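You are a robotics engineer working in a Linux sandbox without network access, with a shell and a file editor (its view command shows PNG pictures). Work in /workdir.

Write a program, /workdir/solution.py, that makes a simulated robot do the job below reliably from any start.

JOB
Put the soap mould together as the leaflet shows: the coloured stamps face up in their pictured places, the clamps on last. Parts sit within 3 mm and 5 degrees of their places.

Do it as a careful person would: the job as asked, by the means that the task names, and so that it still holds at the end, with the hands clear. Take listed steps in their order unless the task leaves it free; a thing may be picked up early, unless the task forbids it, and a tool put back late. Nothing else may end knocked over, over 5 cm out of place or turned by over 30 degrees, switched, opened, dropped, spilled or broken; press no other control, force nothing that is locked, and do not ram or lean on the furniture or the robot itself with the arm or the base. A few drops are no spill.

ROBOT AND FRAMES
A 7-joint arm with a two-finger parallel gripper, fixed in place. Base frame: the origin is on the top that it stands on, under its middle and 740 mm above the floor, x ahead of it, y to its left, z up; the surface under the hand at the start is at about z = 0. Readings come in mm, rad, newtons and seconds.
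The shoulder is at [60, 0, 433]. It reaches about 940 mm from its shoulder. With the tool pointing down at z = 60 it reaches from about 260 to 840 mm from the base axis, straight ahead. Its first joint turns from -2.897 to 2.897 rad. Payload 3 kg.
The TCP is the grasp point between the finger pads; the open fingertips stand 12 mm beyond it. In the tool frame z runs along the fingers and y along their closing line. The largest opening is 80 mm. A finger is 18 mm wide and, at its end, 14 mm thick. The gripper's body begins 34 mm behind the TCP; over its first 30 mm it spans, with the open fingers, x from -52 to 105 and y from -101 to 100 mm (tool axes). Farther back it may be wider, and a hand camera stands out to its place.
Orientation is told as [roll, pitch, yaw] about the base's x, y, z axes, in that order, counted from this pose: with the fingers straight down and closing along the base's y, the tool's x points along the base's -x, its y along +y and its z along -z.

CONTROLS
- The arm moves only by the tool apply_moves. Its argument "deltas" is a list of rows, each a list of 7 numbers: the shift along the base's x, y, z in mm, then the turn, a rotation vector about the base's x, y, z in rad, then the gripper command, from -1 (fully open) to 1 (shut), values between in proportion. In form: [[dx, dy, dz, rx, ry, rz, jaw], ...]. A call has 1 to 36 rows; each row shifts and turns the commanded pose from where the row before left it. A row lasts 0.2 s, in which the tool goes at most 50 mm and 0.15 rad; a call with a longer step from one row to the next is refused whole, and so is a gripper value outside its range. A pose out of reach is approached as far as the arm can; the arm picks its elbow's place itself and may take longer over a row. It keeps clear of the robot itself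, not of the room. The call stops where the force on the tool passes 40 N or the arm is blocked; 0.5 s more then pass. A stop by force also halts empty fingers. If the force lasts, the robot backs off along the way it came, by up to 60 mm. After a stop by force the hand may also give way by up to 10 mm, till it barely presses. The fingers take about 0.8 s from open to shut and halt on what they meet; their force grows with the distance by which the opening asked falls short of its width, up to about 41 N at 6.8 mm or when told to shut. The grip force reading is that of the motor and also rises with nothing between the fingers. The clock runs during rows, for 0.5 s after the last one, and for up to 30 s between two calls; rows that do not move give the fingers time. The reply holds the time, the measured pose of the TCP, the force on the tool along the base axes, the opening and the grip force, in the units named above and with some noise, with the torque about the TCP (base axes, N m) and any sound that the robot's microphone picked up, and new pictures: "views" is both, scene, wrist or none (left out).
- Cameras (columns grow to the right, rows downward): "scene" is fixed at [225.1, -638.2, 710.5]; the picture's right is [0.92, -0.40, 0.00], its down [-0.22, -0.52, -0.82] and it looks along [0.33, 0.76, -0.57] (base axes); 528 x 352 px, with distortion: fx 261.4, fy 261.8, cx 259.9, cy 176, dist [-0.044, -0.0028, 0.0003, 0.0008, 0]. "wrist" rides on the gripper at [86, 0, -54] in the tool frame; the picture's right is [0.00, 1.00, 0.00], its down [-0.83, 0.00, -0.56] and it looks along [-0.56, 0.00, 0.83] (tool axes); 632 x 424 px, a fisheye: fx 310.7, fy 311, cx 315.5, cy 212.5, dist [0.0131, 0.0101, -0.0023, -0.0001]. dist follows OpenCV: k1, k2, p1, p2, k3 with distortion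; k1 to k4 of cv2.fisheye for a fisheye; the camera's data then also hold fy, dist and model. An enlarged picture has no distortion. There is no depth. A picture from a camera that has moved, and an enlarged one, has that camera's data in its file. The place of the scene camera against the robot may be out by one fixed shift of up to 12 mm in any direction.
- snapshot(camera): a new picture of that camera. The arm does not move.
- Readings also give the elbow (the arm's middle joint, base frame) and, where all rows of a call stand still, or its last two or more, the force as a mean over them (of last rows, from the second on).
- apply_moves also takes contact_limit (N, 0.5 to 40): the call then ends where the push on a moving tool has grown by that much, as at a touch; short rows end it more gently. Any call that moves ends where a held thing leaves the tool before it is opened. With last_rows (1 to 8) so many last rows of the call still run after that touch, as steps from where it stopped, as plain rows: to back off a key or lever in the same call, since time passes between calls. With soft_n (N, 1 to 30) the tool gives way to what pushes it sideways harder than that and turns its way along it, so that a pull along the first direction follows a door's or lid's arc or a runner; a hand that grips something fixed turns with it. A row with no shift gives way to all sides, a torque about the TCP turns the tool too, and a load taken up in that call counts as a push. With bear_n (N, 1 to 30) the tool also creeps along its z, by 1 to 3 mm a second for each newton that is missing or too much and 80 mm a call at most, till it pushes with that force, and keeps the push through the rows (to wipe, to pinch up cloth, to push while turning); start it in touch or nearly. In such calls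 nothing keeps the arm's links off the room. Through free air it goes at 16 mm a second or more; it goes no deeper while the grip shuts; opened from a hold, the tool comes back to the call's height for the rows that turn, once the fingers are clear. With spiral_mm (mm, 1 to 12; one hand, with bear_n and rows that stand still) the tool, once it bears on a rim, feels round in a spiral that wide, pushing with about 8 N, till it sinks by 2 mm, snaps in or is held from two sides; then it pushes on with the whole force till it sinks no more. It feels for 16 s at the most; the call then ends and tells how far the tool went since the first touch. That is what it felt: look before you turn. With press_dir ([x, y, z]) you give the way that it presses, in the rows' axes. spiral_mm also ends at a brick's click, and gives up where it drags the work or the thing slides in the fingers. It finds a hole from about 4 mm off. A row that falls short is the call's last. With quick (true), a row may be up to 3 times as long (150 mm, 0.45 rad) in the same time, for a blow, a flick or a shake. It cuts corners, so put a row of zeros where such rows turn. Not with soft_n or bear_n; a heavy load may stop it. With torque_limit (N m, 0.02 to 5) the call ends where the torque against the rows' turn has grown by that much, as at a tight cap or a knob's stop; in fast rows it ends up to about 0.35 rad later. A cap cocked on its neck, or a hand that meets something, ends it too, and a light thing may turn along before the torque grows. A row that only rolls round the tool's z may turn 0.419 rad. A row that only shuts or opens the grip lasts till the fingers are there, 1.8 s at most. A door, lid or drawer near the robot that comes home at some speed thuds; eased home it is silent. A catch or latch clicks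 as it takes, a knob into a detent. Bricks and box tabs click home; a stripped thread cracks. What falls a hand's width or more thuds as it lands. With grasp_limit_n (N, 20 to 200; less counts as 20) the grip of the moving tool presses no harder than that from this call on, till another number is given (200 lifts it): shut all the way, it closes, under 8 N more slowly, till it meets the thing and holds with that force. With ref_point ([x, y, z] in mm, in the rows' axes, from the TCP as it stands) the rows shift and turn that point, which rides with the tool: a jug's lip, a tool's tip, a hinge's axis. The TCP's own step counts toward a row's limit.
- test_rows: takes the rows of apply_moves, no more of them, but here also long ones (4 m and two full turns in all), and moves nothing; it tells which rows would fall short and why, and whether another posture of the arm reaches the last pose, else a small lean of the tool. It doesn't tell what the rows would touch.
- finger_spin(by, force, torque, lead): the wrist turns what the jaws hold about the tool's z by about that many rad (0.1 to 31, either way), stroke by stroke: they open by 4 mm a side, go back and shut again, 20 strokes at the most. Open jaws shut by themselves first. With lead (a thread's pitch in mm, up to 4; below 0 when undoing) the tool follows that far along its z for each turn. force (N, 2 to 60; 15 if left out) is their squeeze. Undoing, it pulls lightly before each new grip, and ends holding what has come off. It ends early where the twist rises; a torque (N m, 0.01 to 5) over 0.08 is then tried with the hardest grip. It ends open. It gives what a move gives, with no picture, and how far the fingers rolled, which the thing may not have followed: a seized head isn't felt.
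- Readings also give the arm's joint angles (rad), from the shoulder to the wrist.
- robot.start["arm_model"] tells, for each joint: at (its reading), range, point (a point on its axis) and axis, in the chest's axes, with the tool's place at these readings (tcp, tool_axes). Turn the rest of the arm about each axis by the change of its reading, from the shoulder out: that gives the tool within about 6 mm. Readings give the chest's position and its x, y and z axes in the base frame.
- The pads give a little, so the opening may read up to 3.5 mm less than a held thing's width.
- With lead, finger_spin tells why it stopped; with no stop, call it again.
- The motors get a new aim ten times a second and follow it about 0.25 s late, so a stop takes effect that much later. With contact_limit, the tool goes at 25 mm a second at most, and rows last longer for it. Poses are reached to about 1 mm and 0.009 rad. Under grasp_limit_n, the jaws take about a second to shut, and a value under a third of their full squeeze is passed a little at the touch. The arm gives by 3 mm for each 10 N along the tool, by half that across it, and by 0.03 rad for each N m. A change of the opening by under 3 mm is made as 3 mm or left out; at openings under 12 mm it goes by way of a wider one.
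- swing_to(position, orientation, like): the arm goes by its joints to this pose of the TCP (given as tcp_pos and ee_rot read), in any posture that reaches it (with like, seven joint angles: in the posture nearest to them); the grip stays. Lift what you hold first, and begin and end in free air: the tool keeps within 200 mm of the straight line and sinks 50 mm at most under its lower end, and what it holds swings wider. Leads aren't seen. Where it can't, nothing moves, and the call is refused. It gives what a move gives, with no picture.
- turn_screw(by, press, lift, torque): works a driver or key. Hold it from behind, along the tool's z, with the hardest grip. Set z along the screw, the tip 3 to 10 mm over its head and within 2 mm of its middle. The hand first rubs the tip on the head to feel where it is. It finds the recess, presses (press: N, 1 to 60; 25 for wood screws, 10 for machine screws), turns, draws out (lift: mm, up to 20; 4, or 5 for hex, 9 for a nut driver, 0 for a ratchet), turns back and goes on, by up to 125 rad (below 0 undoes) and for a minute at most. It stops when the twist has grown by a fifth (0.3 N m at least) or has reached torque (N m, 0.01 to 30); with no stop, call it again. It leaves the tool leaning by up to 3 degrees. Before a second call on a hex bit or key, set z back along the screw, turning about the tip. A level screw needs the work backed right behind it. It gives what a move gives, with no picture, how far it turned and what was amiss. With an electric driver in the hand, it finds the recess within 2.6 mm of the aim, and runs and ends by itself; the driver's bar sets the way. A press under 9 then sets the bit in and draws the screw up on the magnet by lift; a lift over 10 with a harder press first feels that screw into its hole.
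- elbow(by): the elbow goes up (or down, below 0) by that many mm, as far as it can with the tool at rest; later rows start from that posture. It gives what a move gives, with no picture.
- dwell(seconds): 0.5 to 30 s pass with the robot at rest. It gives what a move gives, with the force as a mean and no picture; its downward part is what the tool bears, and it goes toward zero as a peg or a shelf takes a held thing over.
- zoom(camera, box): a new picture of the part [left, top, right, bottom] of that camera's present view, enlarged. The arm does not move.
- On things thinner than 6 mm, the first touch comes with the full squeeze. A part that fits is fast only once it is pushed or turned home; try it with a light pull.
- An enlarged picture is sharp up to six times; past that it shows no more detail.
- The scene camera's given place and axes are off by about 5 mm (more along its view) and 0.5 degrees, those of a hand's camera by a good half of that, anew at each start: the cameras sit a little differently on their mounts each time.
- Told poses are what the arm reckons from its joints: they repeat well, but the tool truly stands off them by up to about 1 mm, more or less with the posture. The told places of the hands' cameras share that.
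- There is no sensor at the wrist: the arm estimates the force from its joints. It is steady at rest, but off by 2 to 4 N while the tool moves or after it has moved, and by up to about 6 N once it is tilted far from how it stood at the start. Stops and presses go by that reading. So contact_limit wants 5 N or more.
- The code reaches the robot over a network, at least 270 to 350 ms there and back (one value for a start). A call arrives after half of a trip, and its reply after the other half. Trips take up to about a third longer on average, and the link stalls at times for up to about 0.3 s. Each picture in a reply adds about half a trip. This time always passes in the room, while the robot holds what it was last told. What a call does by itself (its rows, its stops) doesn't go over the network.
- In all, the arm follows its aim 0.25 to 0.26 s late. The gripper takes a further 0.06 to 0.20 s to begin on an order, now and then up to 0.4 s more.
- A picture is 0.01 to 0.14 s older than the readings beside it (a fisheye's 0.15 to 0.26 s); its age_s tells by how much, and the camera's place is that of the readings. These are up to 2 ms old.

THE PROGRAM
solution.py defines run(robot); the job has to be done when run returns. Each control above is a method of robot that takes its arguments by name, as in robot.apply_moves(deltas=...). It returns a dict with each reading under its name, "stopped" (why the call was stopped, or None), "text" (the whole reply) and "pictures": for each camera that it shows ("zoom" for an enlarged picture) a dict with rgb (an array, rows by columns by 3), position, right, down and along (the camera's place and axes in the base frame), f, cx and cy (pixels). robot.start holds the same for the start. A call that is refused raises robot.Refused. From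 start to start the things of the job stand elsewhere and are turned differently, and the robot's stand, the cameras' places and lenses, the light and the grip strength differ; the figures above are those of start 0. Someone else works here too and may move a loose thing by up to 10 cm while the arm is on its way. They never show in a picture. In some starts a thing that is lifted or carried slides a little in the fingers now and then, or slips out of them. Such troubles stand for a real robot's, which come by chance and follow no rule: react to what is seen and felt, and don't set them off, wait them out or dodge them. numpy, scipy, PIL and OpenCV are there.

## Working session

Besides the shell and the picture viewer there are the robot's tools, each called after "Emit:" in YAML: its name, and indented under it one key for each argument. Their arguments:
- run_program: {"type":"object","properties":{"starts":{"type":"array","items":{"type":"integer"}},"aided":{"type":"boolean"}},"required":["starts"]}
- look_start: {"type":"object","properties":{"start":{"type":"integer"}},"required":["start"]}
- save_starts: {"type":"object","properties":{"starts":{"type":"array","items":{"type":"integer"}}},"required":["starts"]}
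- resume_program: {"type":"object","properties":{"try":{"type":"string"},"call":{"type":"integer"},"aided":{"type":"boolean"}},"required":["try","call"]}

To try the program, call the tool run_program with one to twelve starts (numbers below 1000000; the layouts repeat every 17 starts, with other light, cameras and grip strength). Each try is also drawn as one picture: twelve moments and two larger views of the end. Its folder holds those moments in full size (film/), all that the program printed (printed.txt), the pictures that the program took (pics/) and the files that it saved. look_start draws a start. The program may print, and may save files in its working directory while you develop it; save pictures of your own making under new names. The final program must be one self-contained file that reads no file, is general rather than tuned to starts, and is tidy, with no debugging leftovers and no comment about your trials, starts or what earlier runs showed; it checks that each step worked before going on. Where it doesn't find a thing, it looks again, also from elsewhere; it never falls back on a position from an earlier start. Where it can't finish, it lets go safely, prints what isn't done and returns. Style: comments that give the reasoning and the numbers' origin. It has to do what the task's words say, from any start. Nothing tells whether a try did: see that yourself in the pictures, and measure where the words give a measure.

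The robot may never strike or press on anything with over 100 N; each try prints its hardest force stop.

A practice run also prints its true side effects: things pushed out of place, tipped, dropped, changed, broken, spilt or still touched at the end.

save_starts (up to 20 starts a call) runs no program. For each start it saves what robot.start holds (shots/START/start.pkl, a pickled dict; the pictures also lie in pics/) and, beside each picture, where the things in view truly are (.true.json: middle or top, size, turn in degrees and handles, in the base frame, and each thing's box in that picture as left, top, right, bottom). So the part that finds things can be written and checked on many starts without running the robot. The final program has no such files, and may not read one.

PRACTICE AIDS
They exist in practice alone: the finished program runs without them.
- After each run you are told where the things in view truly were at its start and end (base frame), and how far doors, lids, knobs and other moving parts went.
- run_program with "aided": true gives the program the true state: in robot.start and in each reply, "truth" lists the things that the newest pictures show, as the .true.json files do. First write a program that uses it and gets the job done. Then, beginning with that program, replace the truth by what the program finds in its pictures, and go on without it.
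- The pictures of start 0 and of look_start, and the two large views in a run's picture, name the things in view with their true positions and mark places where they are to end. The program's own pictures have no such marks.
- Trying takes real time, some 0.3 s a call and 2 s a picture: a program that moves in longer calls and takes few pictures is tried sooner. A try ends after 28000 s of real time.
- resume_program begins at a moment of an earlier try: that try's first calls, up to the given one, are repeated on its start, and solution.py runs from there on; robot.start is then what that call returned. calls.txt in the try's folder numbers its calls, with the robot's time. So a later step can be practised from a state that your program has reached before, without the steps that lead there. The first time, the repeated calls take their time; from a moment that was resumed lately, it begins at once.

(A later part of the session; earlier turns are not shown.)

```bash
cd /workdir && wc -l src/*.py && cat build.sh && ls
```

```text
    19 src/00_head.py
   224 src/10_geometry.py
   168 src/15_parts.py
   334 src/20_vision.py
   158 src/25_search.py
   226 src/27_room.py
   142 src/30_arm.py
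   299 src/40_plan.py
   143 src/50_work.py
   525 src/60_parts.py
    10 src/90_job.py
    38 src/95_debug.py
  2286 total
#!/bin/sh
# concatenates the sources; an optional argument replaces the job module (for experiments)
cd /workdir
if [ -n "$1" ]; then cat $(ls src/*.py | grep -v 90_) "$1" > solution.py; else cat src/*.py > solution.py; fi
build.sh
pics
runs
shots
solution.py
src
start0
tmp
```

```bash
cd /workdir && cat src/00_head.py src/10_geometry.py src/15_parts.py
```

```text
"""Assembles the soap mould of the leaflet.

Everything is found with the hand camera: box models of the parts are fitted
to the edges in its pictures.  Lengths are in mm, angles in rad, and a pose is
a 4x4 matrix in the robot's base frame unless its name says otherwise.
"""
import contextlib
import functools
import itertools
import math

import cv2
import numpy as np
from scipy.optimize import least_squares
from scipy.spatial.transform import Rotation

DEG = math.pi / 180


# ---------------------------------------------------------------- geometry

def pose(position=(0, 0, 0), rotation=None):
    result = np.eye(4)
    result[:3, 3] = position
    if rotation is not None:
        result[:3, :3] = rotation
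    return result


def turn(axis, angle):
    """Rotation about the x (0), y (1) or z (2) axis."""
    i, j = (axis + 1) % 3, (axis + 2) % 3
    result = np.eye(3)
    result[i, i] = result[j, j] = math.cos(angle)
    result[j, i] = math.sin(angle)
    result[i, j] = -result[j, i]
    return result


def from_rotvec(vector):
    return cv2.Rodrigues(np.asarray(vector, float))[0]


def to_rotvec(rotation):
    return Rotation.from_matrix(rotation).as_rotvec()


def inverse(frame):
    return pose(-frame[:3, :3].T @ frame[:3, 3], frame[:3, :3].T)


def apply(frame, points):
    return np.asarray(points, float) @ frame[:3, :3].T + frame[:3, 3]


def shifted(frame, offset):
    return pose(frame[:3, 3] + offset, frame[:3, :3])


def nudged(frame, twist):
    """The frame after a shift and a turn given in its own axes."""
    return frame @ pose(twist[:3], from_rotvec(twist[3:]))


def twist_between(start, end):
    step = inverse(start) @ end
    return np.r_[step[:3, 3], to_rotvec(step[:3, :3])]


def yaw_of(frame):
    return math.atan2(frame[1, 0], frame[0, 0])


def wrap(angle):
    return (angle + math.pi) % (2 * math.pi) - math.pi


def unit(vectors):
    return vectors / (np.linalg.norm(vectors, axis=-1, keepdims=True) + 1e-12)


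class Boxes:
    """A set of oriented boxes: centres, axes (as columns) and half sizes."""

    def __init__(self, centre=(), axes=(), half=()):
        self.centre = np.asarray(centre, float).reshape(-1, 3)
        self.axes = np.asarray(axes, float).reshape(-1, 3, 3)
        self.half = np.asarray(half, float).reshape(-1, 3)

    @staticmethod
    def spanning(*ranges):
        """Upright boxes, each given as (x0, x1, y0, y1, z0, z1)."""
        ranges = np.array(ranges, float).reshape(-1, 3, 2)
        return Boxes(ranges.mean(2), [np.eye(3)] * len(ranges),
                     abs(ranges[..., 1] - ranges[..., 0]) / 2)

    def __add__(self, other):
        return Boxes(np.r_[self.centre, other.centre], np.r_[self.axes, other.axes],
                     np.r_[self.half, other.half])

    def __len__(self):
        return len(self.centre)

    def __getitem__(self, chosen):
        return Boxes(self.centre[chosen], self.axes[chosen], self.half[chosen])

    def at(self, frame):
        return Boxes(apply(frame, self.centre), frame[:3, :3] @ self.axes, self.half)

    def grown(self, margin):
        return Boxes(self.centre, self.axes, self.half + margin)

    def cast(self, eye, rays):
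        """How far each unit ray goes from the eye before it meets a box."""
        result = np.full(len(rays), np.inf)
        for centre, axes, half in zip(self.centre, self.axes, self.half):
            to_box = centre - eye
            near = np.flatnonzero(to_box @ to_box - (rays @ to_box) ** 2 < half @ half)
            if len(near):
                rate = 1 / (rays[near] @ axes + 1e-12)
                middle, spread = (to_box @ axes) * rate, half * abs(rate)
                enter, leave = (middle - spread).max(1), (middle + spread).min(1)
                result[near] = np.minimum(result[near], np.where((enter < leave) & (leave > 0), enter, np.inf))
        return result

    def hide(self, eye, points):
        """Which of the points lie more than 1 mm behind a box's face, as seen from the eye."""
        return self.cast(eye, unit(points - eye)) < np.linalg.norm(points - eye, axis=1) - 1

    def gap(self, other, far=60.0):
        """Least distance to the other boxes, by separating axes; below 0 where they overlap."""
        offset = other.centre[None] - self.centre[:, None]
        ours = np.linalg.norm(self.half, axis=1)[:, None]
        outside = abs(np.einsum('ijk,jkl->ijl', offset, other.axes)) - other.half
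        i, j = np.nonzero(np.linalg.norm(np.maximum(outside, 0), axis=2) < ours + far)
        if not len(i):
            return far
        a, b = self.axes[i].transpose(0, 2, 1), other.axes[j].transpose(0, 2, 1)
        crossed = np.cross(a[:, :, None], b[:, None]).reshape(-1, 9, 3)
        length = np.linalg.norm(crossed, axis=2, keepdims=True)
        crossed = np.where(length > 1e-3, crossed / np.maximum(length, 1e-3), a[:, :1])
        trial = np.concatenate([a, b, crossed], 1)
        apart = (abs(trial @ offset[i, j][..., None]) - abs(trial @ self.axes[i]) @ self.half[i][..., None]
                 - abs(trial @ other.axes[j]) @ other.half[j][..., None])
        return min(far, apart.max(1).min())


class Shape:
    """A block with rectangular cuts, centred on its own frame.

    It is divided into cells along all cutting planes; the edges and the
    solid boxes both follow from those cells.
    """

    def __init__(self, size, cuts=(), rounding=0.0, marks=()):
        self.size = np.array(size, float)
        self.rounding = rounding
        self.hull = Boxes([0, 0, 0], np.eye(3), self.size / 2)
        self.cuts = cuts = np.array(cuts, float).reshape(-1, 3, 2)
        planes = [np.unique(np.clip(np.r_[cuts[:, k].ravel(), -999, 999], -half, half).round(3))
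                  for k, half in enumerate(self.size / 2)]
        middles = np.stack(np.meshgrid(*[(p[1:] + p[:-1]) / 2 for p in planes], indexing='ij'), -1)
        solid = np.ones(middles.shape[:3], bool)
        for cut in cuts:
            solid &= ~((middles > cut[:, 0]) & (middles < cut[:, 1])).all(-1)
        self._find_edges(planes, solid, marks)
        self._merge_cells(planes, solid)

    def _find_edges(self, planes, solid, marks):
        """An edge runs wherever one or three of the four cells round a grid line are solid."""
        padded, edges = np.pad(solid, 1), []
        for k in range(3):
            u, v = (k + 1) % 3, (k + 2) % 3
            cells = padded.transpose(u, v, k)
            for i, j in np.ndindex(len(planes[u]), len(planes[v])):
                rounds = [tuple(cells[i:i + 2, j:j + 2, n + 1].ravel()) for n in range(len(planes[k]) - 1)]
                first = 0
                for four, run in itertools.groupby(rounds):
                    last = first + len(list(run))
                    if sum(four) in (1, 3):
                        convex = sum(four) == 1
                        odd = four.index(convex)
                        edge = np.zeros((5, 3))
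                        edge[:2, u], edge[:2, v] = planes[u][i], planes[v][j]
                        edge[:2, k] = planes[k][[first, last]]
                        edge[4] = 1 if convex else -1
                        edge[2, u], edge[3, v] = edge[4, 0] * (1 - 2 * np.array(divmod(odd, 2)))
                        edges.append(edge)
                    first = last
        # Marks are printed lines on the top face.
        edges += [[a, b, (0, 0, 1), (0, 0, 1), (0, 0, 0)] for a, b in marks]
        edges = np.array(edges, float)
        self.edge_ends, self.edge_faces, self.edge_sense = edges[:, :2], edges[:, 2:4], edges[:, 4, 0]

    def _merge_cells(self, planes, solid):
        left, ranges = solid.copy(), []
        while left.any():
            low = np.argwhere(left)[0]
            high = low + 1
            for k in range(3):
                while high[k] < solid.shape[k]:
                    wider = high + np.eye(3, dtype=int)[k]
                    if not solid[tuple(map(slice, low, wider))].all():
                        break
                    high = wider
            left[tuple(map(slice, low, high))] = False
            ranges.append([planes[k][[low[k], high[k]]] for k in range(3)])
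        self.boxes = Boxes.spanning(*ranges)

    def corners(self, margin=0.0):
        return np.array(list(itertools.product((-.5, .5), repeat=3))) * (self.size + 2 * margin)

    def openings(self):
        """Where the cuts open in the hull's long faces: each point with a solid one on either side, and the face's normal."""
        half, triples, normals = self.size / 2, [], []
        for cut, k, side in itertools.product(self.cuts.clip(-half[:, None], half[:, None]), (1, 2), (0, 1)):
            if abs(cut[k, side]) == half[k]:
                count = 1 if np.ptp(cut[3 - k]) < 8 else 2
                for part in (np.arange(count) + 1) / (count + 1):
                    triple = np.zeros((3, 3))
                    triple[:, 0] = cut[0].mean(), cut[0, 0] - 3.5, cut[0, 1] + 3.5
                    triple[:, k], triple[:, 3 - k] = cut[k, side], cut[3 - k] @ [part, 1 - part]
                    triples.append(triple)
                    normals.append(np.eye(3)[k] * (2 * side - 1))
        return np.array(triples), np.array(normals)

    def patches(self):
        """The hull's +x, +y and +z faces cut into about 90 patches: their middles, face axes and areas."""
        pitch = math.sqrt(self.size @ np.roll(self.size, 1) / 90)
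        counts = np.maximum(1, (self.size / pitch).round().astype(int))
        middles, axes, areas = [], [], []
        for k in range(3):
            lines = [((np.arange(n) + .5) / n - .5) * size for n, size in zip(counts, self.size)]
            lines[k] = [self.size[k] / 2]
            face = list(itertools.product(*lines))
            middles += face
            axes += [k] * len(face)
            areas += [self.size.prod() / self.size[k] / len(face)] * len(face)
        return np.float32(middles), np.array(axes), np.float32(areas)


# ---------------------------------------------------------------- the parts
# Sizes were measured in enlarged pictures.  A part's x runs along its length,
# and its z is up when it sits in the mould.

THROUGH = (-999, 999)
THIN = 8.0                 # the dividers are thinner than this, all else is thicker
PLAY = 0.4                 # every groove is this much wider than its part, on each side
MOULD_Y = 3.5              # the mould's middle lies behind the base's, away from the label
COLUMN, ROW = 56.0, 38.0   # pockets stand at x = 0 and +-COLUMN, y = +-ROW
SIDE_Y, END_X, CLAMP_X = 80.0, 88.0, 109.0
POCKET_DEPTH, GROOVE_DEPTH = 3.0, 8.0
SIDE_NOTCH, CLAMP_NOTCH = 10.0, 12.0


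def slot(middle, width):
    return middle - width / 2 - PLAY, middle + width / 2 + PLAY


def rectangle(x0, x1, y0, y1, z):
    corners = [(x0, y0, z), (x1, y0, z), (x1, y1, z), (x0, y1, z)]
    return list(zip(corners, corners[1:] + corners[:1]))


def rest_shape(kind, length):
    return Shape((100, length, 20), [THROUGH + slot(y, w) + (SLOT_FLOOR - 10, 99) for y, w in SLOTS[kind]], 0.8)


# The rests' slots run along x: (y, thickness of the part that fits).
SLOTS = {'long rest': ((-96, 12), (-48, 12), (0, 4), (48, 12), (96, 12)),
         'short rest': ((-63, 4), (-21, 4), (21, 12), (63, 12))}
SLOT_FLOOR, SLOT_DEPTH = 6.0, 14.0
REST_OF = {'side': 'long rest', 'clamp': 'long rest', 'long divider': 'long rest', 'end': 'short rest', 'short divider': 'short rest'}
LABEL = (-50, 50, -104.5, -91.5)
SHAPES = {
    'base': Shape((280, 217, 24),
                  [slot(x, 36.4) + slot(MOULD_Y + y, 56.4) + (12 - POCKET_DEPTH, 99)
                   for x in (-COLUMN, 0, COLUMN) for y in (-ROW, ROW)]
                  + [slot(0, 254) + slot(MOULD_Y + y, 12) + (12 - GROOVE_DEPTH, 99) for y in (-SIDE_Y, SIDE_Y)],
                  0.0, rectangle(*LABEL, 12)),
    'stamp': Shape((56, 36, 11), (), 0.5),      # +x points to the top of its motif
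    # The grooves of sides and ends are in the +y face, which looks into the mould.
    'side': Shape((254, 12, 54),
                  [slot(s * END_X, 12) + (1 - PLAY, 99) + THROUGH for s in (-1, 1)]
                  + [slot(s * COLUMN / 2, 4) + (2 - PLAY, 99) + THROUGH for s in (-1, 1)]
                  + [slot(s * CLAMP_X, 12) + THROUGH + (27 - SIDE_NOTCH, 99) for s in (-1, 1)], 0.8),
    'end': Shape((158, 12, 46), [slot(0, 4) + (2 - PLAY, 99) + THROUGH], 0.8),
    'long divider': Shape((172, 4, 46), [slot(s * COLUMN / 2, 4) + THROUGH + (-PLAY, 99) for s in (-1, 1)], 0.8),
    'short divider': Shape((156, 4, 46), [slot(0, 4) + THROUGH + (-99, PLAY)], 0.8),
    'clamp': Shape((208, 12, 28), [slot(s * SIDE_Y, 12) + THROUGH + (-99, CLAMP_NOTCH - 14) for s in (-1, 1)], 0.8),
    'long rest': rest_shape('long rest', 228),
    'short rest': rest_shape('short rest', 162),
    'leaflet': Shape((420, 1, 303)),
}
# The leaflet's sheet against the middle of its foot line: it leans back by 31 degrees.
LEAFLET_LEAN = pose((0, 78, 131), turn(0, -31 * DEG))
# Its prop comes down 193 mm behind that line; the room between the two is drawn filled.
SHAPES['leaflet'].boxes += Boxes.spanning((-215, 215, 50, 200, 0, 75), (-215, 215, 120, 200, 0, 190)).at(inverse(LEAFLET_LEAN))
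MATERIAL_OF = {'base': 'wood', 'side': 'wood', 'end': 'wood', 'clamp': 'dark', 'long divider': 'white',
               'short divider': 'white', 'long rest': 'rest', 'short rest': 'rest', 'leaflet': 'white'}


class Thing:
    """Something in the room whose pose is known or supposed.  It may ride on the base or the arm."""

    def __init__(self, kind, frame, colour=None, free=False):
        self.kind, self.colour = kind, colour
        self.free = free                         # whether it is not known to stand on the table or in a slot
        self.carrier, self.local = None, frame
        self.shape = SHAPES[kind]
        self.material = colour or MATERIAL_OF[kind]
        self.score = 1.0                         # how well the pictures bear it out

    @property
    def pose(self):
        return self.local if self.carrier is None else self.carrier.pose @ self.local

    @pose.setter
    def pose(self, frame):
        self.local = frame if self.carrier is None else inverse(self.carrier.pose) @ frame

    def ride(self, carrier):
        frame, self.carrier = self.pose, carrier
        self.pose = frame

    @property
    def name(self):
        return f'{self.colour} {self.kind}' if self.colour else self.kind

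    @property
    def boxes(self):
        return self.shape.boxes.at(self.pose)

    @property
    def hull(self):
        return self.shape.hull.at(self.pose)


def boxes_of(things):
    return sum((thing.boxes for thing in things), Boxes())


# For each kind: the heights over its seat at which it passes a rim, and the height from which it may be let go.
# From there it slides home by itself; the fingers round a clamp would meet the mould's end if they went lower.
RIMS = {'stamp': ((POCKET_DEPTH,), -.5), 'side': ((GROOVE_DEPTH,), .5), 'end': ((46,), 1), 'long divider': ((46,), 1),
        'short divider': ((46, 23), 1), 'clamp': ((SIDE_NOTCH + CLAMP_NOTCH, CLAMP_NOTCH), 5)}
WAYS_UP = (turn(1, -math.pi / 2), turn(0, math.pi / 2), np.eye(3))      # these bring a part's x, y or z upward
# Three motifs have a top: it is raised at these points (x, +-y) and flat at those opposite.
# The rose, the daisy and the waves look the same either way round.
MOTIF_MARKS = {'yellow': ((-7, 9), (-9, 8), (-11, 7.5)),        # the pear's belly
               'green': ((19, 2), (20, 2), (21, 1.8)),          # the sprig's top leaf
               'purple': ((12, 4), (15.5, 4), (19, 4))}         # the lavender's upper blossoms


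class Place:
    """Where a part fits into a holder, with the seats (in the holder's frame) that it may take there."""

    def __init__(self, holder, kind, seats, colour=None, rims=None):
        self.holder, self.kind, self.seats, self.colour = holder, kind, seats, colour
        self.rims, self.drop = rims or RIMS[kind]
        self.name = f'{colour} {kind}' if colour else kind
        self.part = None
        self.eased = False                       # whether a part was set down for it, to get a better grip
        self.tried = None                        # the seat that a part was last brought to


def leaflet_steps(base):
    """The places in the leaflet's order, step by step.  Seen from the label, +x is right and +y is back."""
    def place(kind, x, y, bottom, yaws, colour=None):
        seats = [pose((x, MOULD_Y + y, 12 + bottom + SHAPES[kind].size[2] / 2), turn(2, yaw * DEG)) for yaw in yaws]
        if kind == 'end':                        # its groove runs right through, so either edge may be up
            seats.append(seats[0] @ pose(rotation=turn(1, math.pi)))
        return Place(base, kind, seats, colour)

    stamps = [[place('stamp', x, y, -POCKET_DEPTH, [90] if colour in MOTIF_MARKS else [90, -90], colour)
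               for x, colour in zip((-COLUMN, 0, COLUMN), colours)]
              for y, colours in ((ROW, ('pink', 'orange', 'yellow')), (-ROW, ('green', 'purple', 'blue')))]
    return stamps + [
        [place('side', 0, s * SIDE_Y, -GROOVE_DEPTH, [90 + s * 90]) for s in (1, -1)],
        [place('end', s * END_X, 0, 0, [s * 90]) for s in (-1, 1)],
        [place('long divider', 0, 0, 0, [0, 180])],
        [place('short divider', s * COLUMN / 2, 0, 0, [90, -90]) for s in (-1, 1)],
        [place('clamp', s * CLAMP_X, 0, 46 - SIDE_NOTCH - CLAMP_NOTCH, [90, -90]) for s in (-1, 1)]]


# ---------------------------------------------------------------- the hand
# Outline in the tool frame (z along the fingers), from the data sheet and
# from enlarged scene pictures of the hand.

CAMERA_BOX = Boxes([93, 0, -66], turn(1, -34.2 * DEG), [14.5, 15, 14.5])
HAND_BODY = (Boxes.spanning((-21, 21, -101, 101, -48, -34), (-32, 32, -104, 104, -128, -48),
                            (-55, -29, -19, 19, -86, -46), (-46, 46, -94, 46, -200, -113))
             + Boxes([56, 0, -83], turn(1, -23 * DEG), [28, 8, 7]))


def finger_boxes(opening):
    """Pads (18 x 15 mm) and the outward cranks above them."""
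    y = opening / 2
    return Boxes.spanning(*[(-x, x, s * (y + y0), s * (y + y1), z0, z1) for s in (-1, 1)
                            for x, y0, y1, z0, z1 in ((9, 0, 15, -7, 12), (9.5, 6, 21, -16, -7),
                                                      (10.5, 10, 27, -34, -16))])


STAND = Boxes.spanning((-200, 146, -130, 215, 64, 100),          # the plate that carries the robot
                       (-195, -135, 142, 202, 100, 1000))        # its pole
# The robot's foot: four crossed boxes make an octagon round the first joint, as wide as the arm keeps off it.
FOOT = Boxes([[60, 0, 270]] * 4, [turn(2, k * 45 * DEG) for k in range(4)], [[90, 37, 170]] * 4)
```

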